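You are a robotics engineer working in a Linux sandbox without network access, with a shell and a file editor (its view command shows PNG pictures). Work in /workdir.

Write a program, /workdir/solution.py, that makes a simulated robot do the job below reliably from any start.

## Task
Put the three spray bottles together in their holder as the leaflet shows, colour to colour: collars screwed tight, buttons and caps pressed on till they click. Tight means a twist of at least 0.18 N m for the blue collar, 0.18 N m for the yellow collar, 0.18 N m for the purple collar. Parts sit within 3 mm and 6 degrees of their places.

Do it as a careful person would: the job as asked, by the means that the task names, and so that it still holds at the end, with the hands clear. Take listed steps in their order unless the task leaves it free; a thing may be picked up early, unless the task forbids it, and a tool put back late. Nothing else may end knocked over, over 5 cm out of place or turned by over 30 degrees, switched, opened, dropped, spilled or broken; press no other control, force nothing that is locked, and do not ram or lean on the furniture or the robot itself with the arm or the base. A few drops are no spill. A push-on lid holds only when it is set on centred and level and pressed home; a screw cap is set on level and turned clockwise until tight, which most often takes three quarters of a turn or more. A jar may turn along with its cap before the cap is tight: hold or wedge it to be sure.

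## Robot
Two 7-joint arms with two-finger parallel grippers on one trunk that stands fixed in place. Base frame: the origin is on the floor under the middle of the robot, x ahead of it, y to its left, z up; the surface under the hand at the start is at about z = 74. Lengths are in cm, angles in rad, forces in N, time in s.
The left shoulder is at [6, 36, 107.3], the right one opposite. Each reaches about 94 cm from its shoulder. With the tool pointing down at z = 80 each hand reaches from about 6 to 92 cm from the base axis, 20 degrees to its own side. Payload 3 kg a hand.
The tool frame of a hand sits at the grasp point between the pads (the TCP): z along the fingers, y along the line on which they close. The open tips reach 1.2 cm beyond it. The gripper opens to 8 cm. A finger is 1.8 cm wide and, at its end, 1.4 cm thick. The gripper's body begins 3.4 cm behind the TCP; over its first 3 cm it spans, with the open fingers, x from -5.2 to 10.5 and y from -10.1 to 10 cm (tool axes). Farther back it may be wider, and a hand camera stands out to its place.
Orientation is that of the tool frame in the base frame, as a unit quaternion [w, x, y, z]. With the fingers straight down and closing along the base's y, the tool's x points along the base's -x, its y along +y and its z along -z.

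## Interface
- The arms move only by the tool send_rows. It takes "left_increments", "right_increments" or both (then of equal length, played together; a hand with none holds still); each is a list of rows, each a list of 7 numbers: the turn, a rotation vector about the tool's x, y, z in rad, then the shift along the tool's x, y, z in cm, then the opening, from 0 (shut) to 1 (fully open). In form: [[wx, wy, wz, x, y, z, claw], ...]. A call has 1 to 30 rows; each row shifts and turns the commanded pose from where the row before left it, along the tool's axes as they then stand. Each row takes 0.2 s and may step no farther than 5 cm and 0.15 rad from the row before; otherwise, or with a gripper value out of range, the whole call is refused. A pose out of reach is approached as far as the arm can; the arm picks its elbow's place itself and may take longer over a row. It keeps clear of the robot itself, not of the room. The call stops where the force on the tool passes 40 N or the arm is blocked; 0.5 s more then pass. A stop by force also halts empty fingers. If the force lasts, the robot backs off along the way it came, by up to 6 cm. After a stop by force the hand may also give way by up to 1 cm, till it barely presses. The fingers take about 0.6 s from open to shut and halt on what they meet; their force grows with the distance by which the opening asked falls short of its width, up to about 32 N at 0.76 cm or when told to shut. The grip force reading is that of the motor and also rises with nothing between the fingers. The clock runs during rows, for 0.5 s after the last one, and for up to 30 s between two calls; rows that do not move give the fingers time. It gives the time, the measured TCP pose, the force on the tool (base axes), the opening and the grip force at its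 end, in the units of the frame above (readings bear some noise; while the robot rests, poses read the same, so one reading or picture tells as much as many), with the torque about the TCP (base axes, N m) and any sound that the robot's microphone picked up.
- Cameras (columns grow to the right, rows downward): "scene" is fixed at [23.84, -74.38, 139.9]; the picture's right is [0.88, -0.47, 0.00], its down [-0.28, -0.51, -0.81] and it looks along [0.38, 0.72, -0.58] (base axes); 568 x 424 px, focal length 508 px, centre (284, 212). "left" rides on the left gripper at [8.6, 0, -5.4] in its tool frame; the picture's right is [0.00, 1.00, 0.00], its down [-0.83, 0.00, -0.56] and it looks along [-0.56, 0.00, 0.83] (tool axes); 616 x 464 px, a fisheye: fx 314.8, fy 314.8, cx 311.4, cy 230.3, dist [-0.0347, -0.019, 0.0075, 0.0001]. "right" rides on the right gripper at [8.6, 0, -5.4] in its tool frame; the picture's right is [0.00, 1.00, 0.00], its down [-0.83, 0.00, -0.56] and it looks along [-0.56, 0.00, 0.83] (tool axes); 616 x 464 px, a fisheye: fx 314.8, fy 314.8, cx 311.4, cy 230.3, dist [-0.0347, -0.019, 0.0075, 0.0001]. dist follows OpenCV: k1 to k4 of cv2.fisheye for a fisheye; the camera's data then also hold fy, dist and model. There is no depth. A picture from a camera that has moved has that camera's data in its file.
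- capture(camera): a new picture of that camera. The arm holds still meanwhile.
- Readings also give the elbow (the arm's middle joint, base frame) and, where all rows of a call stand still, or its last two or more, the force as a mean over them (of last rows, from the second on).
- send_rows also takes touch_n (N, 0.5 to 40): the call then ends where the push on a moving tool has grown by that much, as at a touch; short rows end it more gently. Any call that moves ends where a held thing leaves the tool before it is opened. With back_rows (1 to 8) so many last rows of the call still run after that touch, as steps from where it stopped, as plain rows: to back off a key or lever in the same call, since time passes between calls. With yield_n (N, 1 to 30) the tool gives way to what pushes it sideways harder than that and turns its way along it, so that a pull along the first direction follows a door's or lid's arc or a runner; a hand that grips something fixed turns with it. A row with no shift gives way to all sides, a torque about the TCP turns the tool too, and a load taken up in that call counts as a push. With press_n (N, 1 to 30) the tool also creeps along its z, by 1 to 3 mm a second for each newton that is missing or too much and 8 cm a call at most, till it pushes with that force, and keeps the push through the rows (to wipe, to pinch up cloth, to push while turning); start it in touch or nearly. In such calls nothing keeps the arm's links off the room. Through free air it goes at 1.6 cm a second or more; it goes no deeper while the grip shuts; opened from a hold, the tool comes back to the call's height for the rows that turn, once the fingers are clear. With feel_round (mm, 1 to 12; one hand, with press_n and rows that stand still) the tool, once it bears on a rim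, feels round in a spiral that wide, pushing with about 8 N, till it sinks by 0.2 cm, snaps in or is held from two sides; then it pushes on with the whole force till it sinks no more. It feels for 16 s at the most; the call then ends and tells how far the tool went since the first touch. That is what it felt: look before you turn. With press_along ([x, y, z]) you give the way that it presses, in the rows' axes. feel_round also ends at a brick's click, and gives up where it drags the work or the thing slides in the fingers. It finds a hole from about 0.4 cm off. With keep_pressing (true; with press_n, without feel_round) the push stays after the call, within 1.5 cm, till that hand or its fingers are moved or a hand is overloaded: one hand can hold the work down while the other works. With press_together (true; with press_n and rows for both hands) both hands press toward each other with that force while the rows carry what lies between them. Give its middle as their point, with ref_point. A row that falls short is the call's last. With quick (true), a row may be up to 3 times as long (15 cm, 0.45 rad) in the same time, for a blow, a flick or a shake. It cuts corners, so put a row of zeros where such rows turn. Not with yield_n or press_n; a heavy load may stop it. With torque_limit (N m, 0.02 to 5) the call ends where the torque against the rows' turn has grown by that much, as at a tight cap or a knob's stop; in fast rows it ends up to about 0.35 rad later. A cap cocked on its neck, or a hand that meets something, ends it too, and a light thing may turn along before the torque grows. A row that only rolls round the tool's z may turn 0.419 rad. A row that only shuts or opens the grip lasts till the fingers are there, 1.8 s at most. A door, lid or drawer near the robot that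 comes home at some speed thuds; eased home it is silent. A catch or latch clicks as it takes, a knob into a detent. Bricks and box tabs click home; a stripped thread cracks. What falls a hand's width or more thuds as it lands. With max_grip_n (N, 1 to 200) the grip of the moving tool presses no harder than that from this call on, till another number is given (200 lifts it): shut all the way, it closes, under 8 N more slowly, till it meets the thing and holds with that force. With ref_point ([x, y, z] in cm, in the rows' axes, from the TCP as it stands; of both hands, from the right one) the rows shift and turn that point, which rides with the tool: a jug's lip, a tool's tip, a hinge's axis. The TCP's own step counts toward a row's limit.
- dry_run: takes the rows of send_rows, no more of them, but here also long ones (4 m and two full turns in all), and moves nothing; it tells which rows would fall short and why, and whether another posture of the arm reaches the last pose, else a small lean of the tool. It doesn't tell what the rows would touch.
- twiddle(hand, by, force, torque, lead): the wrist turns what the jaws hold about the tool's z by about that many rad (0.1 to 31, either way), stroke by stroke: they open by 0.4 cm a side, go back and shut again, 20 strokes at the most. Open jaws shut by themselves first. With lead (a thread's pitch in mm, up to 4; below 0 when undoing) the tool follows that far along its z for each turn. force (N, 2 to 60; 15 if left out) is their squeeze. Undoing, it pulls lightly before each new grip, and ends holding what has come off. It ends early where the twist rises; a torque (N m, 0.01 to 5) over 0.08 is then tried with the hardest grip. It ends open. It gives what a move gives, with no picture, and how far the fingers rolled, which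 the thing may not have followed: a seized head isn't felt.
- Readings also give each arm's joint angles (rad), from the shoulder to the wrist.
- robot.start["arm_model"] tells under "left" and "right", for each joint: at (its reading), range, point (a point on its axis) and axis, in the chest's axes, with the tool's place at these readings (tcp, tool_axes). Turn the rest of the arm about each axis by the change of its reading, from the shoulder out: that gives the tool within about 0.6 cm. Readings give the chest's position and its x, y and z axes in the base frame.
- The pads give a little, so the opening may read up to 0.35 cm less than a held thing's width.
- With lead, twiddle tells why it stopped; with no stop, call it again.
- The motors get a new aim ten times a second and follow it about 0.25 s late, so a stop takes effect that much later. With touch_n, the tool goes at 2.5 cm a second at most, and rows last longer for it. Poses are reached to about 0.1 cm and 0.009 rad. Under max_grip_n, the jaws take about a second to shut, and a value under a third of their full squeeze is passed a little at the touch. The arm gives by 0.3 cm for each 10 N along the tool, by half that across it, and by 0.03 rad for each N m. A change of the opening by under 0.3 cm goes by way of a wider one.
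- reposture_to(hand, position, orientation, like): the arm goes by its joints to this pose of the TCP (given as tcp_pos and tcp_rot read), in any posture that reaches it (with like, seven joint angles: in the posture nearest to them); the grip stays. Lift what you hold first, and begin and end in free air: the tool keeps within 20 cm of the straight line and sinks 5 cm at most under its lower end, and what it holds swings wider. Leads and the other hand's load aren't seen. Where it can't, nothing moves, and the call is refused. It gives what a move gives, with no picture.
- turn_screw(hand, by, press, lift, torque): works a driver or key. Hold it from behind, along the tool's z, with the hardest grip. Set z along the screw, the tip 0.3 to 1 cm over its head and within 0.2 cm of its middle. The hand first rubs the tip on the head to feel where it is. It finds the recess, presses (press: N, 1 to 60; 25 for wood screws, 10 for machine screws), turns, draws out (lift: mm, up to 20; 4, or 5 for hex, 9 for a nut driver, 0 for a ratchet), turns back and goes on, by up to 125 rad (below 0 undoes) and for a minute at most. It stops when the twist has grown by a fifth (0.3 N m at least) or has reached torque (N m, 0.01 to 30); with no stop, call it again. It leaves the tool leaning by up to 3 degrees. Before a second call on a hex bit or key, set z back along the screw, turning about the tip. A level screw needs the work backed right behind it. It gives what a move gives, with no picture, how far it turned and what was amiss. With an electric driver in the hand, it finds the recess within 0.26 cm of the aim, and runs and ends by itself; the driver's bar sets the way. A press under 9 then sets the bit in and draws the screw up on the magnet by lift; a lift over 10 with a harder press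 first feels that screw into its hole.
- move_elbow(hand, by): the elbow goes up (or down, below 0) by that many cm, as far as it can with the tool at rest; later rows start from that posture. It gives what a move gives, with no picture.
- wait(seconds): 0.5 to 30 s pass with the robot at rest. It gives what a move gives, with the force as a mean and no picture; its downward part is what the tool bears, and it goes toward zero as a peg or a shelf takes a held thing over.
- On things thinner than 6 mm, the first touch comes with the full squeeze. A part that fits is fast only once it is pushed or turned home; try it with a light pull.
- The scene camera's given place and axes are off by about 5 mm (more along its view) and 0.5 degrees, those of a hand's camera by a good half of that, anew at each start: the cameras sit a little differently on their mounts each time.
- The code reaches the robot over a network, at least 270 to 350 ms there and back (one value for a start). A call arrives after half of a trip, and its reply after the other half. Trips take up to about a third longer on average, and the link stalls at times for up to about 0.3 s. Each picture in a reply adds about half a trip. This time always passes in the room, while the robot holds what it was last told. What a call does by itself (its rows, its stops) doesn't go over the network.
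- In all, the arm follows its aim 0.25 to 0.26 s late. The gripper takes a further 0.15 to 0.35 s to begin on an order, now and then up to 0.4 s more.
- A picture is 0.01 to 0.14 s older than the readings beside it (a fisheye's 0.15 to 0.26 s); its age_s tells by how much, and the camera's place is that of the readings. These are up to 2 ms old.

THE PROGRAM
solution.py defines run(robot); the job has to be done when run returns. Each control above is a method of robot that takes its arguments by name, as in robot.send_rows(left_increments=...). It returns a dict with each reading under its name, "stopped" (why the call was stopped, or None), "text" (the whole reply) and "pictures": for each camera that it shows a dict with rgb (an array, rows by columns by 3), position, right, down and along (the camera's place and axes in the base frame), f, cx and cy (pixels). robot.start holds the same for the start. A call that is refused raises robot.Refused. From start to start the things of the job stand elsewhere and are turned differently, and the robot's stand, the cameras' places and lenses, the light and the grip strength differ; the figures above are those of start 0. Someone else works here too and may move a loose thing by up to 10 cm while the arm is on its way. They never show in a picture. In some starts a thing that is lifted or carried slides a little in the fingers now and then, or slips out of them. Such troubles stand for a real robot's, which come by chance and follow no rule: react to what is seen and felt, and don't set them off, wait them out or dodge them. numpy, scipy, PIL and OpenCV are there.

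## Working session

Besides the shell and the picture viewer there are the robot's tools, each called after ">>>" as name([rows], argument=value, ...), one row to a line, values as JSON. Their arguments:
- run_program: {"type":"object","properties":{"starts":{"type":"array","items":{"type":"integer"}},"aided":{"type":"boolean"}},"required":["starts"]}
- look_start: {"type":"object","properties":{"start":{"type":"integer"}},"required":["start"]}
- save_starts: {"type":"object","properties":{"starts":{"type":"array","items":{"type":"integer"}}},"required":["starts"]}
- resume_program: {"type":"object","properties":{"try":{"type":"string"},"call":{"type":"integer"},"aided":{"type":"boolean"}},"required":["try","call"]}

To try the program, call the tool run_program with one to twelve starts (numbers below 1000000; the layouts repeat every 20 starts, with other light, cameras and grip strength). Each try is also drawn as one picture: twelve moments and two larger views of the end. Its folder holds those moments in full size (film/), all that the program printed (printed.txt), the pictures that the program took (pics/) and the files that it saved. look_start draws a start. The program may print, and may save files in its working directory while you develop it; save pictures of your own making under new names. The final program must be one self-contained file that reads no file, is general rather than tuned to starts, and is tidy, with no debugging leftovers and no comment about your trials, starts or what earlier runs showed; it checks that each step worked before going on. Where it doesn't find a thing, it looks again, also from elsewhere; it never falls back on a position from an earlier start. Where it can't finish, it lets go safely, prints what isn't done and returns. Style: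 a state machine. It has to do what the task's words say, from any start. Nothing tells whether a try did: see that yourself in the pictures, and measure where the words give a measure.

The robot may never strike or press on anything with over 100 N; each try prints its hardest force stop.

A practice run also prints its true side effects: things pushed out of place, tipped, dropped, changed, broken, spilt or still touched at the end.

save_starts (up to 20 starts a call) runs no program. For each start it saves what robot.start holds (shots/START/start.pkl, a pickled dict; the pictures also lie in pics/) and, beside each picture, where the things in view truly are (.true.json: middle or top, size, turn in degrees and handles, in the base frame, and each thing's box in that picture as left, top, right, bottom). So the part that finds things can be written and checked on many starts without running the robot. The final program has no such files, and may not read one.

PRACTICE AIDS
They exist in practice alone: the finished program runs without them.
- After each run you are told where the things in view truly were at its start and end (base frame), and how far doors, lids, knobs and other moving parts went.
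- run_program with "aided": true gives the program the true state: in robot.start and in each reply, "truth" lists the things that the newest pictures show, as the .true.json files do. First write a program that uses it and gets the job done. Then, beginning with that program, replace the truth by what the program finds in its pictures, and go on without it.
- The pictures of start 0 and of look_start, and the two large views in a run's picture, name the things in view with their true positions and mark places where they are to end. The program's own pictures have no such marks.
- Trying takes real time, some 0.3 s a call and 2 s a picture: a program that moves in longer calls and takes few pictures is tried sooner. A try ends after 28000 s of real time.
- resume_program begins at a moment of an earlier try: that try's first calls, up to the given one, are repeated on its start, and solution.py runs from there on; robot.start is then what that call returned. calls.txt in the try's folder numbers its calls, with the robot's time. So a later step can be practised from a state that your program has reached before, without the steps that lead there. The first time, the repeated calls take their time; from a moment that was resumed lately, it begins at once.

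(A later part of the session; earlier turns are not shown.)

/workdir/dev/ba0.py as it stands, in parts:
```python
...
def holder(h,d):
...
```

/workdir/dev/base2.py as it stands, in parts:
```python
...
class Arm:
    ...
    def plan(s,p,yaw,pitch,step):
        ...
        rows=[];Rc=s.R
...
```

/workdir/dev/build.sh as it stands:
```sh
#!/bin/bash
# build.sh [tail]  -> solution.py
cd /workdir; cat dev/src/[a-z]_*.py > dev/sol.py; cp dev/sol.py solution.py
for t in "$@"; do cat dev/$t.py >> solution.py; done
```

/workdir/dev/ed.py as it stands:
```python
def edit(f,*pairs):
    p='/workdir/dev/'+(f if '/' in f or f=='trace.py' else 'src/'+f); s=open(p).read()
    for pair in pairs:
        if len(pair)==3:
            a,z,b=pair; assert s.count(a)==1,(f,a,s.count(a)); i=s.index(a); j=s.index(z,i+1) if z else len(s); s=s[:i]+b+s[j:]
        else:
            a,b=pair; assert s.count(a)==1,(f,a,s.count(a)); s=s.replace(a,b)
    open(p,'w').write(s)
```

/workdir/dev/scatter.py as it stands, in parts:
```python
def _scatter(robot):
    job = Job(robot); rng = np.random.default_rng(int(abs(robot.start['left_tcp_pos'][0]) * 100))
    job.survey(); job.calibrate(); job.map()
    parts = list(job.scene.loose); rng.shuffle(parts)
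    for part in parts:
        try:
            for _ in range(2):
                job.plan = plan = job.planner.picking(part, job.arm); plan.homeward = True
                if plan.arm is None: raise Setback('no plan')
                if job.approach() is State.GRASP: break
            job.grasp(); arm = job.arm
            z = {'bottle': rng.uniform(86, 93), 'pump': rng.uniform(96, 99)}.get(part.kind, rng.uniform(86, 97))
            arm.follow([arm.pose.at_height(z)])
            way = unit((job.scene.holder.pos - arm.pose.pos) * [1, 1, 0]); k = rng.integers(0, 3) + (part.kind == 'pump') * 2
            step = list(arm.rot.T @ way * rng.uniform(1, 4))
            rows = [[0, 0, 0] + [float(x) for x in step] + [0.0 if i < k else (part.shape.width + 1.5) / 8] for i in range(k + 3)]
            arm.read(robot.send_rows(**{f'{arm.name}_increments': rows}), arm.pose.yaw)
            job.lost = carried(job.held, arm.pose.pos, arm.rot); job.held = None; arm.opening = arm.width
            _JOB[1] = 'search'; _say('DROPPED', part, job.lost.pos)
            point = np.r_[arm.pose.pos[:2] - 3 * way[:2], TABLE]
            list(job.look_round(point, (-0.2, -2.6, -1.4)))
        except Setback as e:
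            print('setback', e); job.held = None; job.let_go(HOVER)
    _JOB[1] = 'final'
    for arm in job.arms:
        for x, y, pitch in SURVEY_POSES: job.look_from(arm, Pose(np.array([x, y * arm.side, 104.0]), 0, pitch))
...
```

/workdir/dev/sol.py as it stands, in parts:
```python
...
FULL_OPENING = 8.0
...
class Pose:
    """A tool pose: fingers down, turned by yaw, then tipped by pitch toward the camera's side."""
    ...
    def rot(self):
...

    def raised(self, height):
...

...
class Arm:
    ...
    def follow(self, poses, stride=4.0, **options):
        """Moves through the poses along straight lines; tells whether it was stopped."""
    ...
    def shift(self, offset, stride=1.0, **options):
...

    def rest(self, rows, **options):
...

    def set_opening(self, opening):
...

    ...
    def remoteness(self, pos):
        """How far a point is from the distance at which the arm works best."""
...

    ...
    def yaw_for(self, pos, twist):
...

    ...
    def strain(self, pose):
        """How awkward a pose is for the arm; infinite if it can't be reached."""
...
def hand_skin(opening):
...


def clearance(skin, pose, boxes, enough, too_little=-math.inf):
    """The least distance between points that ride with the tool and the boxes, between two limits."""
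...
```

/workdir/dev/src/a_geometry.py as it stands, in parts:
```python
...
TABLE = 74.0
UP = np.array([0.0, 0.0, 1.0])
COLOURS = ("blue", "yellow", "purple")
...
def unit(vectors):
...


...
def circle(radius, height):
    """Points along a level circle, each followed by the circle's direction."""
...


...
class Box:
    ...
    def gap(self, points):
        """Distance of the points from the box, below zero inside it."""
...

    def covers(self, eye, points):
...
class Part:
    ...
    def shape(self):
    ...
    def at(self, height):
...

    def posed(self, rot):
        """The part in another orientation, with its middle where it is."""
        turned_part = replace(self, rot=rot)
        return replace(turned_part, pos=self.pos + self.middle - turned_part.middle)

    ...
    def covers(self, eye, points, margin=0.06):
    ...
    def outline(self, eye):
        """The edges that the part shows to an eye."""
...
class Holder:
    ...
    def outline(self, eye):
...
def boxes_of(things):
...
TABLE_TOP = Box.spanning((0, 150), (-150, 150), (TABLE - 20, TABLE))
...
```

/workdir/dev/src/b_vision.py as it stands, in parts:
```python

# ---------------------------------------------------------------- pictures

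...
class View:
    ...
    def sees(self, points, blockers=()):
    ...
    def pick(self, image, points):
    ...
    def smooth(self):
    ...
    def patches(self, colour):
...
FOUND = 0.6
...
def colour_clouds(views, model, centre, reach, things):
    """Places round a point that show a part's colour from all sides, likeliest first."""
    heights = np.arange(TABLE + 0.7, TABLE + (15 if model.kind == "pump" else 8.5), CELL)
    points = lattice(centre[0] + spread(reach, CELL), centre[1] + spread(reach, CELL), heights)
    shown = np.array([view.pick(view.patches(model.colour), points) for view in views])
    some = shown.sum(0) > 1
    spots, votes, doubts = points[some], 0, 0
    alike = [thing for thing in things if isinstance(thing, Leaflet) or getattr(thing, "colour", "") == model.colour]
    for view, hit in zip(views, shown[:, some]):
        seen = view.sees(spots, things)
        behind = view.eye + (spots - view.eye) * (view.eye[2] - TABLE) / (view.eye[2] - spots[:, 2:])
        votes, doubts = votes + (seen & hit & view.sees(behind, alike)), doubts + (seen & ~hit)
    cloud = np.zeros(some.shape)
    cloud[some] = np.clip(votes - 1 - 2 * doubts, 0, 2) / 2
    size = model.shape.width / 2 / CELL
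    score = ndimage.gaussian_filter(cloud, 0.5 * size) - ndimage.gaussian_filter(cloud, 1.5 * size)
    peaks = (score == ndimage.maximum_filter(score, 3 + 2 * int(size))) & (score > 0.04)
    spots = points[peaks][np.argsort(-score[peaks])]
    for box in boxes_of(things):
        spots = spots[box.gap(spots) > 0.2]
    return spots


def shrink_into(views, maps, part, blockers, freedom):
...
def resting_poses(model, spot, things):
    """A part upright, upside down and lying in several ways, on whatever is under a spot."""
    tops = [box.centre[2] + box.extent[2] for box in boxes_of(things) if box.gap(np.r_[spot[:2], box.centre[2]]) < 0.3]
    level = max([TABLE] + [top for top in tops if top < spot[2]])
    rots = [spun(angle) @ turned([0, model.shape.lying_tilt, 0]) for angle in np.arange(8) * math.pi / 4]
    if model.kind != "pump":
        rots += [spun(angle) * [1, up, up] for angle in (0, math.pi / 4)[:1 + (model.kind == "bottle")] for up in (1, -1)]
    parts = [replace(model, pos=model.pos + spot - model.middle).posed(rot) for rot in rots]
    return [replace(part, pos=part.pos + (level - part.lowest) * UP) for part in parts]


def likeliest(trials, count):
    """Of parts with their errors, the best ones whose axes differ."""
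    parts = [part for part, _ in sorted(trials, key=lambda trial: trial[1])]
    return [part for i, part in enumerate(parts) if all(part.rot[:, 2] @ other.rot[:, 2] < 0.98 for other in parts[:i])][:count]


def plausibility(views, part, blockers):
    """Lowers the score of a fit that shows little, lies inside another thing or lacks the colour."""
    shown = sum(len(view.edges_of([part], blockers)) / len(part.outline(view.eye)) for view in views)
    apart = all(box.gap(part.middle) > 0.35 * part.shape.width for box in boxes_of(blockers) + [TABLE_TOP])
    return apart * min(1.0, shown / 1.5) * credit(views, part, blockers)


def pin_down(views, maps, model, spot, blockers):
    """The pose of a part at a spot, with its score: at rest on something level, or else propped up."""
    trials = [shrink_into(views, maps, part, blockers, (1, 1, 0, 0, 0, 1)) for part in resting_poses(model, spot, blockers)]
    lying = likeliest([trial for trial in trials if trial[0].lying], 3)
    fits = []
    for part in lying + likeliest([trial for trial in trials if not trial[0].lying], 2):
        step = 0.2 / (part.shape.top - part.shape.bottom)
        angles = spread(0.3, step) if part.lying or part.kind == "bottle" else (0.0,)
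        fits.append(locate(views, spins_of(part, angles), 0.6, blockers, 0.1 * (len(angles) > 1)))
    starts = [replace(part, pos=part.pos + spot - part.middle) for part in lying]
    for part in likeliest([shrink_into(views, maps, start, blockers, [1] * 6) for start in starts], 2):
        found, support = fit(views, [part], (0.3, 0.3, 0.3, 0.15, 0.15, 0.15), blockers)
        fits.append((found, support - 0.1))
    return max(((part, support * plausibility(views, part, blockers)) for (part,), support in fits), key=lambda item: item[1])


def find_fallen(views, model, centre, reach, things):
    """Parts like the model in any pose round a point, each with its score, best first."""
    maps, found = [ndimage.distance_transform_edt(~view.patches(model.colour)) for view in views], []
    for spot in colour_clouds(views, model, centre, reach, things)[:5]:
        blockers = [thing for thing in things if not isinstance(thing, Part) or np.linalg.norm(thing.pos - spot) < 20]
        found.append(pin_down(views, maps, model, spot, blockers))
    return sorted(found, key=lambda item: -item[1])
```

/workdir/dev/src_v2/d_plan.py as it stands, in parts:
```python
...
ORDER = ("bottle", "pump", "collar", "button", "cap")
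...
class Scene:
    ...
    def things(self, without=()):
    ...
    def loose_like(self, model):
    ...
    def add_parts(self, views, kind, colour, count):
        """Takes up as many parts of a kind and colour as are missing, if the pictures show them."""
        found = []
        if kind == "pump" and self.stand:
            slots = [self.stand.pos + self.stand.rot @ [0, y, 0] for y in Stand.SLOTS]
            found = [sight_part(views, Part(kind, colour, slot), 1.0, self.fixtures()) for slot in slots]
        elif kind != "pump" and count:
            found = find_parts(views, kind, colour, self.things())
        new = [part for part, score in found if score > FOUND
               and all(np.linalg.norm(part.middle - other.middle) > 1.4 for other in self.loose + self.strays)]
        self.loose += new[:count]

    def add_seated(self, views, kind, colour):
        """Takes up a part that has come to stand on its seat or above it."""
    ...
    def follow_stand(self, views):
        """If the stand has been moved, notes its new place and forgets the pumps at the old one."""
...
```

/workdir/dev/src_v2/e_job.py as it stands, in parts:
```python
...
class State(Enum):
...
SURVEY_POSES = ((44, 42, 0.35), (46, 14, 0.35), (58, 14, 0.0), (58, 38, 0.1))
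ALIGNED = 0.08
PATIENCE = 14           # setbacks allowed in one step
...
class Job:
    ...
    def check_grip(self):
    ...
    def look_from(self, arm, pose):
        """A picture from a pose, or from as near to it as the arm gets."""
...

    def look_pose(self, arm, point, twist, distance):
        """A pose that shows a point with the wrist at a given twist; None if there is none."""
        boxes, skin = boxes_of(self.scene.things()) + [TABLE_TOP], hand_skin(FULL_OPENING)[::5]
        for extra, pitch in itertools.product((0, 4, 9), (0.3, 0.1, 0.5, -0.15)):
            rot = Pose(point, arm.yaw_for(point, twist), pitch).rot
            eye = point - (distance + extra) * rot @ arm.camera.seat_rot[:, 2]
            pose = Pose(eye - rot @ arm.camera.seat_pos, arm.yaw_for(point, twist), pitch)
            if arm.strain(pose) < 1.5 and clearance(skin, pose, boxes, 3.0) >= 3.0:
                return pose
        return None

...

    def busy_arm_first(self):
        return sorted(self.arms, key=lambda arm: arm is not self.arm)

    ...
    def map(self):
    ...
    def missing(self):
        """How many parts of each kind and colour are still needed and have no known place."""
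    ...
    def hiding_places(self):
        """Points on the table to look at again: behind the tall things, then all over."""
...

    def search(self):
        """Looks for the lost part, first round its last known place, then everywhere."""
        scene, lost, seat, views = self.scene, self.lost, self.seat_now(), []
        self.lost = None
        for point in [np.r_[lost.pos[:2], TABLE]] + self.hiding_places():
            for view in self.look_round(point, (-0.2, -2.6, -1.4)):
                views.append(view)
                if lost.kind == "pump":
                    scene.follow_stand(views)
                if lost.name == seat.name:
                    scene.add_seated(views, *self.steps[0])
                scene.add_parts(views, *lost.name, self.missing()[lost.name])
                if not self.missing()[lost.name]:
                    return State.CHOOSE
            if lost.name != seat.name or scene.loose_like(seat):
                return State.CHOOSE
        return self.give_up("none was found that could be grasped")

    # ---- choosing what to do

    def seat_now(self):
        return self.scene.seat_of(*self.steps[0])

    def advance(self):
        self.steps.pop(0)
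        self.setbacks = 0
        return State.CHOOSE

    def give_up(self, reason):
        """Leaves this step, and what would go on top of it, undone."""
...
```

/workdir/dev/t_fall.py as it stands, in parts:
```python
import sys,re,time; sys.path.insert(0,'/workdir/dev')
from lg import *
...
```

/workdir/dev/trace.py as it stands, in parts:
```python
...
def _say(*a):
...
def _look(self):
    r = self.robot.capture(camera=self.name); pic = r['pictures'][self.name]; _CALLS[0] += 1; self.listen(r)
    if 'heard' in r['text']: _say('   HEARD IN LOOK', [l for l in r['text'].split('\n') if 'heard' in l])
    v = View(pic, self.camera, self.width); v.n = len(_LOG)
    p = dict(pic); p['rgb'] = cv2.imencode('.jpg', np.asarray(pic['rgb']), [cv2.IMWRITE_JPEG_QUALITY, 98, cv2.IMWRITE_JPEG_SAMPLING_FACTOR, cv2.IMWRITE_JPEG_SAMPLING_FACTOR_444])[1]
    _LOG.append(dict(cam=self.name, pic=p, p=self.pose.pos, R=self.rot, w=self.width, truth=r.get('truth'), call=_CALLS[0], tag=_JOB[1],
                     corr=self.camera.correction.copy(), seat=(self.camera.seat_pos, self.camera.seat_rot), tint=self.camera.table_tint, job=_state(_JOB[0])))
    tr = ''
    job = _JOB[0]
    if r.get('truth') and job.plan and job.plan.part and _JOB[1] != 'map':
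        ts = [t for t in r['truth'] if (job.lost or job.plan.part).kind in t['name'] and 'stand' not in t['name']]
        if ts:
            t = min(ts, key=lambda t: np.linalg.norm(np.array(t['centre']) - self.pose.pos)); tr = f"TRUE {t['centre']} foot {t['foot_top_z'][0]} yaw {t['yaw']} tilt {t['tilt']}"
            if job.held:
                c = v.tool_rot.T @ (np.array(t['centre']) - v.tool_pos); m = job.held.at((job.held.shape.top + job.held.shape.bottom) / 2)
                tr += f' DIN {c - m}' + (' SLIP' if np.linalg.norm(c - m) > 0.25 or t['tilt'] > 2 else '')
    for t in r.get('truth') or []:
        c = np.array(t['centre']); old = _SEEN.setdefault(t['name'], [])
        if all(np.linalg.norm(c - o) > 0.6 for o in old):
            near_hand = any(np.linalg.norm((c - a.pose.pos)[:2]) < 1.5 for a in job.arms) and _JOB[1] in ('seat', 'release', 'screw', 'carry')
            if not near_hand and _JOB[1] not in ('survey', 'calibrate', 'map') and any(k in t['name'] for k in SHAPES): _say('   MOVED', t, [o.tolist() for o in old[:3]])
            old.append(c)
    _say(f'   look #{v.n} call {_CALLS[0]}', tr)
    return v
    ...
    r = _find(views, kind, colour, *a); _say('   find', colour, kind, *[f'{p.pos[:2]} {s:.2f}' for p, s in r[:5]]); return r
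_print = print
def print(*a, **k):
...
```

```bash
cd /workdir; cat > /tmp/e3.py <<'EOF'
import sys; sys.path.insert(0,'/workdir/dev')
from ed import edit
edit('b_vision.py',
("""    level = max([TABLE] + [top for top in tops if top < spot[2]])
""","""    levels = {TABLE, max([TABLE] + [top for top in tops if top < spot[2]])}
"""),
("* UP) for part in parts]","* UP) for part in parts for level in levels]"),
("""    \"\"\"Of parts with their errors, the best ones whose axes differ.\"\"\"
    parts = [part for part, _ in sorted(trials, key=lambda trial: trial[1])]
    return [part for i, part in enumerate(parts) if all(part.rot[:, 2] @ other.rot[:, 2] < 0.98 for other in parts[:i])][:count]
""","""    \"\"\"Of parts with their errors, the best ones that differ in axis or height.\"\"\"
    parts = [part for part, _ in sorted(trials, key=lambda trial: trial[1])]
    return [part for i, part in enumerate(parts)
            if all(part.rot[:, 2] @ other.rot[:, 2] < 0.98 or abs(part.pos[2] - other.pos[2]) > 0.3
                   for other in parts[:i])][:count]
"""),
("/ len(part.outline(view.eye)) for view in views)","/ (1 + len(part.outline(view.eye))) for view in views)"),
("> 0.35 * part.shape.width for box","> 0.35 * min(part.shape.width, part.shape.top) for box"),
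("if trial[0].lying], 3)","if trial[0].lying], 4)"),
("if not trial[0].lying], 2)","if not trial[0].lying], 4)"),
)
EOF
python3 /tmp/e3.py; dev/build.sh; 
(python3 dev/t_fall.py all 022_start1 022_start2 > /tmp/o1.txt 2>&1 &) ; python3 dev/t_fall.py all 022_start4 022_start6 022_start13 > /tmp/o2.txt; cat /tmp/o1.txt /tmp/o2.txt | sed 's/ err / /g; s/ tilt / /g' | awk -F'|' '{print $1 "|" $2}'
```

```text
t1 17 3 purple bottle 5.5s 2 0.96 0.07 90/90 | 0.96 0.07 90/90
t1 21 3 button 5.6s 5 0.85 0.04 0/0 | 0.53 23.82 90/0 
t1 25 3 blue cap 4.2s 3 0.50 0.57 180/90 | 0.34 32.67 180/90 
t1 29 3 pump 11.9s 5 0.41 11.61 83/91 | 0.35 18.05 83/91 
t1 34 3 yellow cap 3.3s 2 0.87 0.10 0/0 | 0.31 7.80 180/0
t1 38 3 button 5.2s 5 0.85 0.04 180/0 | 0.80 0.04 180/180 
t1 43 3 purple cap 4.1s 3 0.89 0.01 0/0 | 0.61 28.64 0/0 
t1 47 3 blue bottle 10.2s 4 0.69 0.11 90/90 | 0.44 23.23 180/90 
t1 51 3 pump 8.5s 5 0.74 0.40 83/91 | 0.53 21.57 83/0 
t1 55 3 pump 7.8s 5 0.78 0.39 83/91 | 0.45 11.44 83/91 
t1 59 3 button 4.9s 5 0.69 14.95 90/0 | 0.68 0.21 90/90 
t1 63 3 yellow bottle 9.8s 4 0.92 0.11 90/90 | 0.35 13.09 180/90 
t1 67 3 purple collar 6.4s 4 0.84 0.04 180/180 | 0.53 15.03 180/180 
t2 17 3 pump 13.6s 5 0.76 0.15 83/83 | 0.53 23.21 83/0 
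t2 21 3 button 5.5s 5 0.93 0.10 0/0 | 0.63 11.21 90/0 
t2 25 3 purple cap 3.1s 2 0.95 0.02 0/0 | 0.31 17.88 180/0
t2 29 3 button 5.0s 5 0.87 0.04 180/0 | 0.79 0.06 0/0 
t2 33 3 pump 11.7s 5 0.83 0.08 83/83 | 0.50 5.29 83/83 
t2 37 3 pump 12.0s 5 0.86 0.08 83/83 | 0.82 0.17 83/83 
t2 43 3 blue bottle 5.2s 2 0.70 0.07 90/90 | 0.20 24.29 180/90
t2 47 3 blue collar 4.4s 4 0.89 0.05 0/0 | 0.53 20.09 90/0 
t2 51 3 button 4.5s 5 0.88 0.06 0/180 | 0.81 0.05 180/0 
t2 55 3 purple collar 1.2s 1 0.89 0.05 0/0|
t2 59 3 purple bottle 4.9s 2 0.97 0.08 90/90 | 0.23 21.79 180/90
t2 63 3 yellow cap 3.1s 2 0.92 0.13 90/90 | 0.26 39.50 180/90
t2 67 3 yellow bottle 7.8s 3 0.97 0.03 0/0 | 0.27 22.76 180/0 
t2 71 3 yellow collar 3.6s 3 0.87 0.05 0/0 | 0.55 32.73 90/0 
t4 17 3 yellow bottle 10.6s 4 0.93 0.04 90/90 | 0.08 24.87 180/90 
t4 21 3 blue bottle 6.0s 2 0.95 0.06 0/0 | 0.14 14.51 90/0
t4 25 3 button 7.4s 5 0.56 17.25 0/0 | 0.44 11.79 90/0 
t4 29 3 purple bottle 3.3s 1 0.87 0.06 0/0|
t4 33 3 yellow cap 4.1s 3 0.90 0.06 0/0 | 0.00 16.82 90/0 
t4 37 3 purple collar 2.6s 2 0.92 0.05 0/0 | 0.14 19.51 0/0
t4 41 3 pump 10.4s 5 0.79 0.08 83/83 | 0.79 0.09 83/83 
t4 45 3 pump 11.7s 5 0.82 0.19 83/83 | 0.81 0.22 83/83 
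t4 49 3 purple cap 2.2s 2 0.90 0.04 0/0 | 0.33 23.37 180/0
t4 53 3 blue cap 3.1s 2 0.90 0.08 90/90 | 0.25 18.40 180/90
t4 57 3 button 6.9s 5 0.83 0.05 0/0 | 0.61 17.70 90/0 
t4 62 3 button 5.6s 5 0.95 0.06 0/0 | 0.86 0.07 90/93 
t4 67 3 yellow collar 7.7s 5 0.92 0.09 0/0 | 0.53 17.85 90/0 
t4 71 3 pump 11.2s 5 0.80 0.23 83/83 | 0.78 0.34 83/89 
t6 17 3 yellow collar 3.8s 2 0.86 0.04 90/90 | 0.27 8.63 180/90
t6 21 3 blue bottle 6.1s 2 0.82 0.05 0/0 | 0.25 23.63 180/0
t6 25 3 yellow cap 5.4s 3 0.82 0.03 180/0 | 0.60 17.29 180/0 
t6 29 3 pump 12.5s 5 0.59 0.73 83/90 | 0.58 2.88 83/90 
t6 33 3 button 6.3s 5 0.89 0.08 180/180 | 0.59 7.81 90/180 
t6 37 3 button 6.2s 5 0.87 0.09 180/180 | 0.59 9.42 0/0 
t6 41 3 pump 11.4s 5 0.85 0.09 83/83 | 0.85 0.09 83/83 
t6 45 3 button 5.6s 5 0.56 9.59 0/180 | 0.54 8.02 0/180 
t6 49 3 pump 11.1s 5 0.74 0.15 83/83 | 0.46 7.57 83/116 
t6 53 3 purple bottle 3.1s 1 0.84 0.08 0/0|
t6 57 3 purple cap 3.4s 2 0.89 0.12 90/90 | 0.14 18.04 0/90
t6 61 3 blue collar 4.0s 3 0.89 0.12 0/0 | 0.47 29.35 90/0 
t6 65 3 purple collar 3.7s 3 0.54 86.28 90/90 | 0.41 91.75 90/90 
t6 69 3 blue cap 1.4s 1 0.65 71.08 54/91|
t6 73 3 yellow bottle 13.7s 5 0.94 0.08 90/90 | 0.34 20.57 180/90 
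13 17 3 purple collar 1.3s 1 0.90 0.04 0/0|
13 21 3 purple bottle 6.1s 2 0.97 0.04 0/0 | 0.37 19.59 133/0
13 25 3 pump 8.6s 5 0.88 0.07 83/83 | 0.88 0.07 83/83 
13 29 3 yellow bottle 5.5s 3 0.94 0.03 0/0 | 0.09 27.33 180/0 
13 33 3 pump 7.6s 5 0.84 0.21 83/83 | 0.83 0.21 83/83 
13 37 3 pump 9.6s 5 0.89 0.15 83/83 | 0.88 0.08 83/83 
13 41 3 yellow cap 7.0s 4 0.89 0.06 90/90 | 0.48 27.10 90/90 
13 45 3 blue collar 2.4s 2 0.89 0.08 0/0 | 0.32 38.90 39/0
13 49 3 button 10.0s 5 0.76 0.07 90/93 | 0.61 20.75 58/0 
13 53 3 blue bottle 8.0s 2 0.95 0.08 0/0 | 0.28 25.20 153/0
13 57 3 button 6.7s 5 0.87 0.05 180/0 | 0.69 20.03 90/0 
13 61 3 purple cap 7.1s 5 0.85 0.04 180/0 | 0.60 22.86 90/0 
13 65 3 blue cap 2.5s 2 0.86 0.08 180/0 | 0.58 22.02 90/0
13 69 3 button 9.7s 5 0.84 0.05 90/93 | 0.32 28.35 180/93 
```

```bash
cd /workdir; cat > /tmp/e4.py <<'EOF'
import sys; sys.path.insert(0,'/workdir/dev')
from ed import edit
edit('b_vision.py',
("def find_fallen",None,'''def hollowness(view, part, height, blockers):
    """How unevenly an end face of a part is lit, and how squarely the picture shows it."""
    radius, outward = part.shape.radius, part.rot[:, 2] * (1 if height else -1)
    face = np.vstack([circle(k * radius, height)[:, :3] for k in (0.1, 0.4, 0.7)]) @ part.rot.T + part.pos
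    squareness = unit(view.eye - part.at(height)) @ outward
    if squareness < 0.35 or not view.sees(face, blockers).all():
        return 0.0, 0.0
    dark, bright = np.percentile(view.pick(view.smooth.mean(2), face), (8, 85))
    return 1 - dark / bright, squareness


def right_way_round(views, part, blockers):
    """A cap or a button has much the same outline both ways round; its open end is the one with shade in it."""
    if part.kind not in ("cap", "button"):
        return part
    ends = [(sign, *hollowness(view, part, height, blockers))
            for view in views for sign, height in ((1, 0.0), (-1, part.shape.top))]
    agrees = sum(sign * weight * (hollow - 0.17) for sign, hollow, weight in ends) >= 0
    return part if agrees else part.posed(part.rot * [1, -1, -1])


def find_fallen(views, model, centre, reach, things):
    """Parts like the model in any pose round a point, each with its score, best first."""
    maps, found = [ndimage.distance_transform_edt(~view.patches(model.colour)) for view in views], []
    for spot in colour_clouds(views, model, centre, reach, things)[:7 if reach > 10 else 3] if views else ():
        blockers = [thing for thing in things if not isinstance(thing, Part) or np.linalg.norm(thing.pos - spot) < 20]
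        part, score = pin_down(views, maps, model, spot, blockers)
        found.append((right_way_round(views, part, blockers), score))
    return sorted(found, key=lambda item: -item[1])
'''),
("""    spots = points[peaks][np.argsort(-score[peaks])]
    for box in boxes_of(things):
        spots = spots[box.gap(spots) > 0.2]
    return spots
""","""    spots = points[peaks]
    spots = spots[np.argsort(-score[peaks] / (15 + np.linalg.norm(spots - centre, axis=1)))]
    for box in boxes_of(things):
        spots = spots[box.gap(spots) > 0.2]
    return spots
"""),
("""    shown = np.array([view.pick(view.patches(model.colour), points) for view in views])
    some = shown.sum(0) > 1
""","""    shown = np.array([view.pick(view.patches(model.colour), points) for view in views])
    some = shown.sum(0) > 1
"""))
edit('d_plan.py',
("""        new = [part for part, score in found if score > FOUND
               and all(np.linalg.norm(part.middle - other.middle) > 1.4 for other in self.loose + self.strays)]
        self.loose += new[:count]
""","""        self.add_found(found, count)

    def add_found(self, found, count):
        \"\"\"Takes up the first few of some scored sightings that are sure and new.\"\"\"
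        for part, score in found:
            if count and score > FOUND and not any(part.is_at(other) for other in self.loose + self.strays):
                self.loose.append(part)
                count -= 1
"""))
edit('a_geometry.py',
("""    def posed(self, rot):""","""    def is_at(self, other):
        return np.linalg.norm(self.middle - other.middle) < 1.3

    def posed(self, rot):"""))
edit('e_job.py',
("    def look_pose","    def busy_arm_first",'''    def look_pose(self, arm, point, twist, distance, pitches=STEEP):
        """A pose that shows a point with the wrist at a given twist; None if there is none."""
        boxes, skin = boxes_of(self.scene.things()) + [TABLE_TOP], hand_skin(FULL_OPENING)[::5]
        fronts = [thing for thing in self.scene.things() if all(box.gap(point) > 0.3 for box in thing.boxes())]
        for extra, pitch in itertools.product((0, 4, 9), pitches):
            rot = Pose(point, arm.yaw_for(point, twist), pitch).rot
            eye = point - (distance + extra) * rot @ arm.camera.seat_rot[:, 2]
            pose = Pose(eye - rot @ arm.camera.seat_pos, arm.yaw_for(point, twist), pitch)
            hidden = pitches is SLANTING and any(thing.covers(eye, point[None])[0] for thing in fronts)
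            if not hidden and arm.strain(pose) < 1.5 and clearance(skin, pose, boxes, 3.0) >= 3.0:
                return pose
        return None

    def look_round(self, point, twists, distance=28.0, pitches=STEEP):
        """Pictures of a point from several sides, taken one by one as they are asked for."""
        for twist in twists:
            for arm in sorted(self.arms, key=lambda arm: arm.remoteness(point) + 12 * (arm is not self.arm)):
                pose = self.look_pose(arm, point, twist, distance, pitches)
                if pose:
                    yield self.look_from(arm, pose)
                    break

'''),
("ALIGNED = 0.08","STEEP, SLANTING = (0.3, 0.1, 0.5, -0.15), (-0.15, 0.1, 0.35, 0.6)     # pitches to look from\nALIGNED = 0.08"),
("    def search(self)","    # ---- choosing what",'''    def search(self):
        """Looks for the lost part, first round its last known place, then everywhere."""
        scene, lost, seat, inspected = self.scene, self.lost, self.seat_now(), []
        self.lost = None
        for point in [np.r_[lost.pos[:2], TABLE]] + self.hiding_places():
            views = list(self.look_round(point, (-0.2, -1.4, -2.6)))
            if lost.kind == "pump":
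                scene.follow_stand(views)
                scene.add_parts(views, *lost.name, self.missing()[lost.name])
            if lost.name == seat.name and self.missing()[lost.name]:
                scene.add_seated(views, *self.steps[0])
            leads = find_fallen(views, lost, point, 24.0, scene.things()) if self.missing()[lost.name] else []
            for lead, score in leads[:3]:
                if self.missing()[lost.name] and score > 0.35 and not any(map(lead.is_at, inspected)):
                    inspected.append(lead)
                    self.inspect(lead)
            if not self.missing()[lost.name] or lost.name != seat.name or scene.loose_like(seat):
                return State.CHOOSE
        return self.give_up("none was found that could be grasped")

    def inspect(self, lead):
        """Looks closely at what may be a part, from all sides, and takes it up if it is one."""
        scene = self.scene
        scene.strays.append(lead)
        views = list(self.look_round(lead.middle, (-2.8, -1.4, 0.0, 1.3), 21.0, SLANTING))
        scene.strays.remove(lead)
        scene.add_found(find_fallen(views, lead, lead.middle, 6.0, scene.things()), 1)

'''))
edit('trace.py',
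("_print = print","""_fallen = find_fallen
def find_fallen(views, model, centre, reach, things):
    r = _fallen(views, model, centre, reach, things)
    _say('   fallen', model, len(views), reach, *[f'{p.middle} ax {p.rot[:, 2]} {s:.2f} |' for p, s in r[:3]])
    if r and reach < 10 and model.kind in ('cap', 'button'):
        p = r[0][0]; _say('   hollow', *[f"{'top' if h else 'bottom'} {x:.2f}/{w:.2f}" for v in views for h in (0.0, p.shape.top) for x, w in [hollowness(v, p, h, things)] if w])
    return r
_print = print"""),
("ts = [t for t in r['truth'] if (job.lost or job.plan.part).kind in t['name'] and 'stand' not in t['name']]",
 "me = job.lost or job.plan.part; ts = [t for t in r['truth'] if t['name'] == ('spray' if me.colour == 'white' else me.colour) + ' ' + me.kind]"))
EOF
python3 /tmp/e4.py; cat > dev/drops.py <<'EOF'

# ---- practice harness: lets parts fall in mid-carry
_carry, _DROPS = Job.carry, {}
_KINDS = ORDER
def _carry2(self):
    if not _DROPS:
        _DROPS['rng'] = rng = np.random.default_rng(int(abs(self.robot.start['left_tcp_pos'][0]) * 100) + int(self.robot.start['pictures']['scene']['rgb'].sum()) % 1000)
        _DROPS['todo'] = [(kind, COLOURS[rng.integers(3)]) for kind in _KINDS]
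    rng, arm = _DROPS['rng'], self.arm
    if self.steps[0] in _DROPS['todo']:
        _DROPS['todo'].remove(self.steps[0]); pump = self.held.kind == 'pump'
        arm.follow([arm.pose.raised(11 if pump else rng.uniform(5, 9))])
        way = unit((self.scene.holder.pos - arm.pose.pos) * [1, 1, 0])
        if pump: arm.follow([replace(arm.pose, pos=arm.pose.pos + way * rng.uniform(3, 9))])
        else: arm.follow([replace(arm.pose, pitch=rng.choice([0.0, 0.8, 0.9, 1.0]))])
        arm.opening = arm.width + 2; arm.shift(way * 1.0); arm.rest(2); arm.set_opening(0.0)
        _say('INJECTED DROP', self.held); self.check_grip()
    return _carry(self)
Job.carry = _carry2
EOF
dev/build.sh trace drops; python3 -c "import solution"; rm -f trace.txt
```

```text
(no output)
```

>>> run_program(starts=[41,42,44], aided=true)

```text
start 41: the program ran to its end; ended at 1448 s after 644 calls; force stops 0; side effects: none; picture: runs/023_start41/film.png
truly, at the start (base frame, cm): blue bottle middle [55.6, -8.8, 78.6], turned 0.0 degrees; spray pump middle [41.8, -34.7, 80.9], turned -72.0 degrees; yellow bottle middle [36.7, 4.9, 78.6], turned -111.0 degrees; spray pump middle [43.5, -39.9, 80.9], turned -72.0 degrees; purple bottle middle [49.2, 19.4, 78.6], turned -157.0 degrees; spray pump middle [45.2, -45.2, 80.9], turned -72.0 degrees; blue collar middle [56.2, 4.5, 75.1], turned 24.0 degrees; spray button middle [60.1, -35.4, 74.7], turned 35.0 degrees; blue cap middle [29.7, -30.9, 75.8], turned -148.0 degrees; yellow collar middle [37.5, 35.7, 75.1], turned -18.0 degrees; spray button middle [32.1, -24.8, 74.7], turned 11.0 degrees; yellow cap middle [31.4, -15.1, 75.8], turned -158.0 degrees; purple collar middle [41.0, 22.1, 75.1], turned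 137.0 degrees; spray button middle [52.9, -23.5, 74.7], turned -12.0 degrees; purple cap middle [27.5, 1.0, 75.8], turned 120.0 degrees; pump stand middle [43.5, -39.9, 78.8], turned -72.0 degrees
truly, at the end (base frame, cm): blue bottle middle [43.8, 1.5, 79.4], turned -180.0 degrees; spray pump middle [43.8, 1.5, 81.2], turned -51.0 degrees; yellow bottle middle [43.8, -7.0, 79.4], turned -2.0 degrees; purple bottle middle [43.8, -15.5, 79.4], turned 179.0 degrees; spray pump middle [53.7, -42.3, 74.8], turned -18.0 degrees; blue collar middle [43.8, 1.5, 83.9], turned 85.0 degrees; spray button middle [56.3, -35.9, 74.7], turned 171.0 degrees; blue cap middle [53.5, 21.0, 75.8], turned 74.0 degrees; yellow collar middle [43.8, -7.0, 83.9], turned -77.0 degrees; spray button middle [43.8, 1.5, 86.6], turned 25.0 degrees; yellow cap middle [43.8, -7.0, 86.4], turned -159.0 degrees; purple collar middle [41.0, 22.1, 75.1], turned 137.0 degrees; purple cap middle [27.5, 1.0, 75.8], turned 120.0 degrees; pump stand middle [43.6, -39.8, 78.8], turned -73.0 degrees; dryer arm middle [42.5, 60.5, 75.9], turned -90.0 degrees; dryer arm middle [37.7, 60.5, 75.9], turned -90.0 degrees
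carry: the blue bottle has left the fingers
carry: the pump has left the fingers
approach: the pump is not where it was seen
grasp: the hand met something on its way down
grasp: the hand met something on its way down
grasp: the hand met something on its way down
grasp: the hand met something on its way down
grasp: the hand met something on its way down
grasp: the hand met something on its way down
grasp: the hand met something on its way down
grasp: the hand met something on its way down
grasp: the hand met something on its way down
grasp: the hand met something on its way down
grasp: the hand met something on its way down
grasp: the hand met something on its way down
grasp: the hand met something on its way down
grasp: the hand met something on its way down
carry: the button has left the fingers
carry: the blue cap has left the fingers
look: the arm fell short
grasp: the hand met something on its way down
grasp: the hand met something on its way down
grasp: the hand met something on its way down
grasp: the hand met something on its way down
grasp: the hand met something on its way down
grasp: the hand met something on its way down
grasp: the hand met something on its way down
grasp: the hand met something on its way down
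grasp: the hand met something on its way down
grasp: the hand met something on its way down
not done: pump of the purple bottle: too many setbacks; collar of the purple bottle; button of the purple bottle; cap of the purple bottle; cap of the blue bottle: too many setbacks

start 42: the program ran to its end; ended at 1961 s after 841 calls; force stops 1, the hardest at 51 N; side effects: none; picture: runs/023_start42/film.png
truly, at the start (base frame, cm): blue bottle middle [56.2, -7.6, 78.6], turned -38.0 degrees; spray pump middle [49.6, -30.7, 80.9], turned -85.0 degrees; yellow bottle middle [53.0, 22.0, 78.6], turned -30.0 degrees; spray pump middle [50.1, -36.2, 80.9], turned -85.0 degrees; purple bottle middle [44.2, 37.8, 78.6], turned -112.0 degrees; spray pump middle [50.5, -41.7, 80.9], turned -85.0 degrees; blue collar middle [53.1, 4.5, 75.1], turned 175.0 degrees; spray button middle [37.3, -24.8, 74.7], turned 58.0 degrees; blue cap middle [37.0, -16.6, 75.8], turned -148.0 degrees; yellow collar middle [30.0, 5.3, 75.1], turned -20.0 degrees; spray button middle [30.8, -33.6, 74.7], turned -126.0 degrees; yellow cap middle [34.4, -39.9, 75.8], turned 168.0 degrees; purple collar middle [64.6, 20.9, 75.1], turned 128.0 degrees; spray button middle [53.2, -21.2, 74.7], turned -123.0 degrees; purple cap middle [35.1, -7.0, 75.8], turned 90.0 degrees; pump stand middle [50.1, -36.2, 78.8], turned -85.0 degrees
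truly, at the end (base frame, cm): blue bottle middle [43.8, 1.5, 79.4], turned 0.0 degrees; yellow bottle middle [43.8, -7.0, 79.4], turned -1.0 degrees; purple bottle middle [43.9, -15.6, 79.4], turned 90.0 degrees; blue collar middle [43.8, 1.5, 83.9], turned -122.0 degrees; blue cap middle [43.8, 1.5, 86.4], turned 133.0 degrees; yellow collar middle [43.8, -7.0, 83.9], turned -49.0 degrees; yellow cap middle [43.8, -7.0, 86.4], turned -153.0 degrees; purple collar middle [43.9, -15.6, 83.9], turned 77.0 degrees; purple cap middle [43.9, -15.6, 86.4], turned 135.0 degrees; blue sock peg middle [51.4, 54.1, 78.8], turned -90.0 degrees; blue sock peg middle [51.4, 58.7, 78.8], turned -90.0 degrees; yellow sock peg middle [56.2, 54.1, 78.8], turned -90.0 degrees; pump stand middle [50.1, -36.2, 78.8], turned -85.0 degrees; yellow sock peg middle [56.2, 58.7, 78.8], turned -90.0 degrees; yellow sock peg middle [51.4, 63.3, 78.8], turned -90.0 degrees; dryer arm middle [42.5, 60.4, 75.9], turned -90.0 degrees
carry: the purple bottle has left the fingers
carry: the pump has left the fingers
carry: the yellow collar has left the fingers
release: the button does not sit right
approach: the button is not where it was seen
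carry: the button has left the fingers
carry: the blue cap has left the fingers
all three bottles are put together

start 44: the program ran to its end; ended at 1528 s after 633 calls; force stops 1, the hardest at 68 N; side effects: none; picture: runs/023_start44/film.png
truly, at the start (base frame, cm): blue bottle middle [55.8, 20.2, 78.6], turned -17.0 degrees; spray pump middle [70.0, -37.1, 80.9], turned -89.0 degrees; yellow bottle middle [60.0, 7.0, 78.6], turned -109.0 degrees; spray pump middle [70.1, -42.6, 80.9], turned -89.0 degrees; purple bottle middle [42.8, 28.5, 78.6], turned 20.0 degrees; spray pump middle [70.1, -48.1, 80.9], turned -89.0 degrees; blue collar middle [37.5, 15.2, 75.1], turned 61.0 degrees; spray button middle [60.9, -7.0, 74.7], turned 105.0 degrees; blue cap middle [41.8, -27.1, 75.8], turned 41.0 degrees; yellow collar middle [65.6, 33.4, 75.1], turned -139.0 degrees; spray button middle [36.5, -26.7, 74.7], turned -18.0 degrees; yellow cap middle [50.0, -41.9, 75.8], turned 0.0 degrees; purple collar middle [71.5, -2.8, 75.1], turned 30.0 degrees; spray button middle [38.5, -9.9, 74.7], turned 89.0 degrees; purple cap middle [50.6, -50.1, 75.8], turned 128.0 degrees; blue sock peg middle [61.4, 49.1, 78.8], turned -90.0 degrees
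truly, at the end (base frame, cm): blue bottle middle [53.7, -3.6, 79.4], turned 0.0 degrees; yellow bottle middle [53.7, -12.0, 79.4], turned -90.0 degrees; purple bottle middle [53.8, -20.5, 79.4], turned -2.0 degrees; blue collar middle [53.7, -3.6, 83.9], turned -40.0 degrees; blue cap middle [53.7, -3.6, 86.4], turned -50.0 degrees; yellow collar middle [53.7, -12.0, 83.9], turned 159.0 degrees; yellow cap middle [53.8, -12.0, 86.4], turned 33.0 degrees; purple collar middle [53.8, -20.5, 83.9], turned 15.0 degrees; purple cap middle [53.8, -20.5, 86.4], turned -141.0 degrees; dryer arm middle [42.9, 55.4, 75.9], turned -90.0 degrees; dryer arm middle [38.1, 55.4, 75.9], turned -90.0 degrees; dryer arm middle [47.7, 55.4, 75.9], turned -90.0 degrees; arm rest middle [45.3, 55.0, 75.2], turned -90.0 degrees; dryer arm middle [52.5, 55.4, 75.9], turned -90.0 degrees; blue sock peg middle [61.4, 49.1, 78.8], turned -90.0 degrees; blue sock peg middle [61.4, 53.7, 78.8], turned -90.0 degrees
carry: the purple bottle has left the fingers
carry: the pump has left the fingers
carry: the blue collar has left the fingers
carry: the button has left the fingers
carry: the blue cap has left the fingers
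all three bottles are put together
```

```bash
cd /workdir; cat > dev/tv.sh <<'EOF'
#!/bin/bash
# key lines of a trace
grep -nE "INJECTED|^!!|fallen|hollow|fetching|parking|SLID|SLIP|stopped|MOVED|Traceback|Error" runs/$1/trace.txt | grep -vE "fetching.*pitch 0.0 home True" | sed -E "s/'size': \[[^]]*\], //; s/'(name|centre|yaw|tilt)': //g; s/, 'foot_top_z.*//; s/  +/ /g; s/ q35=[^ ]*//; s/; the commanded pose.*//" | cut -c1-${2:-190}
EOF
chmod +x dev/tv.sh; dev/tv.sh 023_start41 | awk '!/hand met/' | head -70
```

```text
70:INJECTED DROP blue bottle
71:!! carry: the blue bottle has left the fingers
77: MOVED {'blue bottle', [55.5, -3.9, 76.1], 18.0, 90
84: fallen blue bottle 3 24.0 [55.44 -3.76 76.06] ax [-0.31 0.95 -0. ] 0.81 | [41.81 -1.16 81.81] ax [-0. -0. -1.] 0.25 |
93: fallen blue bottle 4 6.0 [55.46 -3.85 76.06] ax [-0.31 0.95 0. ] 0.90 |
96: fetching blue bottle [56.88 -8.24 76.06] cost 7.70 left yaw -1.26 pitch -0.5 home False at [54.93 -2.19 76.06]
107: parking [65. 26. 80.72] yaw 0.62 pitch 0.80
117: MOVED {'blue bottle', [66.2, 27.1, 78.6], 126.0, 0
124: fallen blue bottle 3 24.0 [66.18 27.15 78.62] ax [ 0. -0. 1.] 0.90 |
133: fallen blue bottle 4 6.0 [66.16 27.15 78.62] ax [-0. -0. 1.] 0.96 | [66.16 27.15 78.62] ax [-0. -0. 1.] 0.96 |
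158: l104 t=251.6 n=2 p=[43.77 1.44 81.01] y=-0.00 pt=0.01 w=4.19 f=[ 0.2 -0.2 0.6] mz=-0.01 press_n=7 feel_round=3 the left tool went since the first touch: [-0.05, 0.05, -1.99] stopped in 
191: r123 t=294.2 n=2 p=[43.83 -6.98 81.01] y=1.57 pt=0.00 w=4.18 f=[0.7 0.4 1. ] mz=0.02 press_n=7 feel_round=3 the right tool went since the first touch: [0.02, 0.0, -1.98] stopped in row 
249:INJECTED DROP pump
250:!! carry: the pump has left the fingers
256: MOVED {'spray pump', [44.3, -37.4, 84.5], -25.0, 83
263: fallen pump 3 24.0 [ 43.42 -33.32 84.99] ax [-0.21 0.97 0.12] 0.74 | [ 43.42 -33.32 84.99] ax [-0.21 0.97 0.12] 0.74 | [ 43.46 -33.51 84.99] ax [-0.21 0.97 0.12] 0.70 |
274: fallen pump 4 6.0 [ 43.42 -33.35 84.99] ax [-0.21 0.97 0.12] 0.78 | [ 43.42 -33.35 84.99] ax [-0.21 0.97 0.12] 0.78 | [ 44.47 -40.3 84.99] ax [ 0.18 -0.98 0.12] 0.38 |
276: fetching pump [ 41.7 -34.64 83.7 ] cost 3.51 right yaw 0.32 pitch 0.2 home True at [ 41.7 -34.64 85.45]
289: MOVED {'spray pump', [53.7, -42.3, 74.8], -18.0, 83
295: held [43.98 1.84 87.13] tilt 0.631 off [0.22 0.21 0.3 ] SLID sup [0.42, 0.67, 0.65, 0.5, 0.46, 0.49] dz 0.14
298: look #56 call 187 TRUE [43.6, 1.5, 83.6] foot 78.1 yaw -48.0 tilt 8 DIN [0.13 0.04 0.41] SLIP
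299: held [43.46 1.34 85.86] tilt 0.167 off [-0.38 -0.35 -0.75] SLID sup [0.49, 0.6, 0.61, 0.6, 0.43, 0.75] dz -1.00
302: look #57 call 189 TRUE [44.2, 1.8, 84.4] foot 78.9 yaw -48.0 tilt 2 DIN [-0.1 -0.09 -0.86] SLIP
313: fetching pump [ 43.42 -39.83 83.7 ] cost 3.82 right yaw 0.32 pitch 0.35 home True at [ 43.42 -39.83 85.54]
342: fetching pump [ 43.69 -34.59 84.85] cost 10.03 right yaw 1.79 pitch 0.65 home True at [ 43.29 -32.76 85.4 ]
348:!! approach: the pump is not where it was seen
360: fallen pump 3 24.0 [ 53.63 -38.18 75.29] ax [-0.02 0.99 0.12] 0.87 | [ 53.63 -38.18 75.29] ax [-0.02 0.99 0.12] 0.87 | [ 53.63 -38.18 75.29] ax [-0.02 0.99 0.12] 0.86 |
370: fallen pump 4 6.0 [ 53.62 -38.17 75.29] ax [-0.01 0.99 0.12] 0.82 | [ 53.62 -38.17 75.29] ax [-0.01 0.99 0.12] 0.82 | [ 53.62 -38.17 75.29] ax [-0.01 0.99 0.12] 0.82 |
372: fetching pump [ 53.63 -39.44 75.15] cost 2.13 right yaw 1.58 pitch 0.65 home True at [ 53.61 -37.57 75.7 ]
384: fetching pump [ 53.61 -39.44 75.15] cost 7.13 right yaw 1.58 pitch 0.65 home True at [ 53.59 -37.57 75.7 ]
396: fetching pump [ 53.62 -39.4 75.15] cost 12.13 right yaw 1.59 pitch 0.65 home True at [ 53.58 -37.53 75.7 ]
408: fetching pump [ 53.6 -39.42 75.15] cost 17.13 right yaw 1.59 pitch 0.65 home True at [ 53.57 -37.56 75.7 ]
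420: fetching pump [ 53.6 -39.41 75.15] cost 22.13 right yaw 1.58 pitch 0.65 home True at [ 53.58 -37.54 75.7 ]
432: fetching pump [ 53.61 -39.44 75.15] cost 27.13 right yaw 1.59 pitch 0.65 home True at [ 53.58 -37.57 75.7 ]
444: fetching pump [ 53.59 -39.45 75.15] cost 32.13 right yaw 1.59 pitch 0.65 home True at [ 53.56 -37.59 75.7 ]
456: fetching pump [ 53.6 -39.43 75.15] cost 37.13 right yaw 1.58 pitch 0.65 home True at [ 53.58 -37.56 75.7 ]
468: fetching pump [ 53.59 -39.45 75.15] cost 42.13 right yaw 1.59 pitch 0.65 home True at [ 53.56 -37.58 75.7 ]
480: fetching pump [ 53.59 -39.41 75.15] cost 47.13 right yaw 1.58 pitch 0.65 home True at [ 53.57 -37.54 75.7 ]
492: fetching pump [ 53.6 -39.44 75.15] cost 52.13 right yaw 1.58 pitch 0.65 home True at [ 53.58 -37.57 75.7 ]
504: fetching pump [ 53.61 -39.39 75.15] cost 57.13 right yaw 1.59 pitch 0.65 home True at [ 53.58 -37.52 75.7 ]
516: fetching pump [ 53.64 -39.42 75.15] cost 62.13 right yaw 1.59 pitch 0.65 home True at [ 53.62 -37.55 75.7 ]
528: fetching pump [ 53.61 -39.41 75.15] cost 67.13 right yaw 1.59 pitch 0.65 home True at [ 53.57 -37.54 75.7 ]
582: twiddle 326 t=761.8 p=[43.82 1.46 84.59] y=1.65 w=5.33 fingers rolled: 12.723 strokes: 7 stopped: the twist at the wrist rose to the torque asked for
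597: fetching yellow collar [37.49 35.79 74. ] cost 0.85 left yaw -0.00 pitch 0.2 home True at [37.49 35.79 75.65]
644: twiddle 368 t=883.7 p=[43.73 -6.96 84.52] y=-3.82 w=5.23 fingers rolled: 12.27 strokes: 6 stopped: the twist at the wrist rose to the torque asked for
677: held [43.77 1.45 86.73] tilt 0.018 off [ 0.03 -0.07 0.02] SLID sup [0.56, 0.88, 0.81, 0.88, 0.0, 0.88] dz 0.09
699: r404 t=948.6 n=8 p=[ 60.1 -35.35 81.07] y=0.27 pt=0.70 w=1.42 f=[ 0.1 -1.1 -1.1] mz=0.0 the right wrist leant on something, up to 14 N stopped in row 8 (right hand): the arm was blocked
703:INJECTED DROP button
704:!! carry: the button has left the fingers
711: MOVED {'spray button', [56.3, -35.9, 74.7], 171.0, 180
746: fetching blue cap [ 29.63 -30.88 74. ] cost 1.36 right yaw 0.19 pitch 0.5 home True at [ 29.63 -30.88 76.88]
760:INJECTED DROP blue cap
761:!! carry: the blue cap has left the fingers
768: MOVED {'blue cap', [25.9, -31.5, 75.6], -71.0, 90
776: fallen blue cap 3 24.0 [ 25.94 -31.37 75.54] ax [-0.94 -0.33 0. ] 0.93 |
783:!! look: the arm fell short
785: fallen blue cap 2 6.0 [ 25.93 -31.37 75.54] ax [-0.94 -0.33 0. ] 0.92 |
786: hollow bottom 0.41/0.57
788: fetching blue cap [ 27.63 -30.76 75.54] cost 10.32 right yaw 0.34 pitch 0.8 home False at [ 24.91 -31.73 75.68]
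801: fetching blue cap [ 27.68 -30.77 75.54] cost 15.02 right yaw 0.33 pitch 0.8 home False at [ 24.94 -31.71 75.68]
813: fetching blue cap [ 27.67 -30.81 75.54] cost 20.02 right yaw 0.33 pitch 0.8 home False at [ 24.94 -31.74 75.68]
825: fetching blue cap [ 27.65 -30.78 75.54] cost 25.02 right yaw 0.33 pitch 0.8 home False at [ 24.92 -31.72 75.68]
837: fetching blue cap [ 27.68 -30.78 75.54] cost 30.02 right yaw 0.33 pitch 0.8 home False at [ 24.94 -31.71 75.68]
849: fetching blue cap [ 27.68 -30.77 75.54] cost 35.02 right yaw 0.33 pitch 0.8 home False at [ 24.95 -31.7 75.68]
861: fetching blue cap [ 27.65 -30.75 75.54] cost 40.02 right yaw 0.33 pitch 0.8 home False at [ 24.91 -31.69 75.68]
873: fetching blue cap [ 27.66 -30.79 75.54] cost 45.02 right yaw 0.33 pitch 0.8 home False at [ 24.93 -31.71 75.68]
885: fetching blue cap [ 27.67 -30.77 75.54] cost 50.02 right yaw 0.33 pitch 0.8 home False at [ 24.94 -31.7 75.68]
897: fetching blue cap [ 27.68 -30.77 75.54] cost 55.02 right yaw 0.33 pitch 0.8 home False at [ 24.95 -31.7 75.68]
909: fetching blue cap [ 27.68 -30.77 75.54] cost 60.02 right yaw 0.32 pitch 0.8 home False at [ 24.95 -31.69 75.68]
918: parking [35. 16. 75.62] yaw 2.24 pitch 0.80
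```

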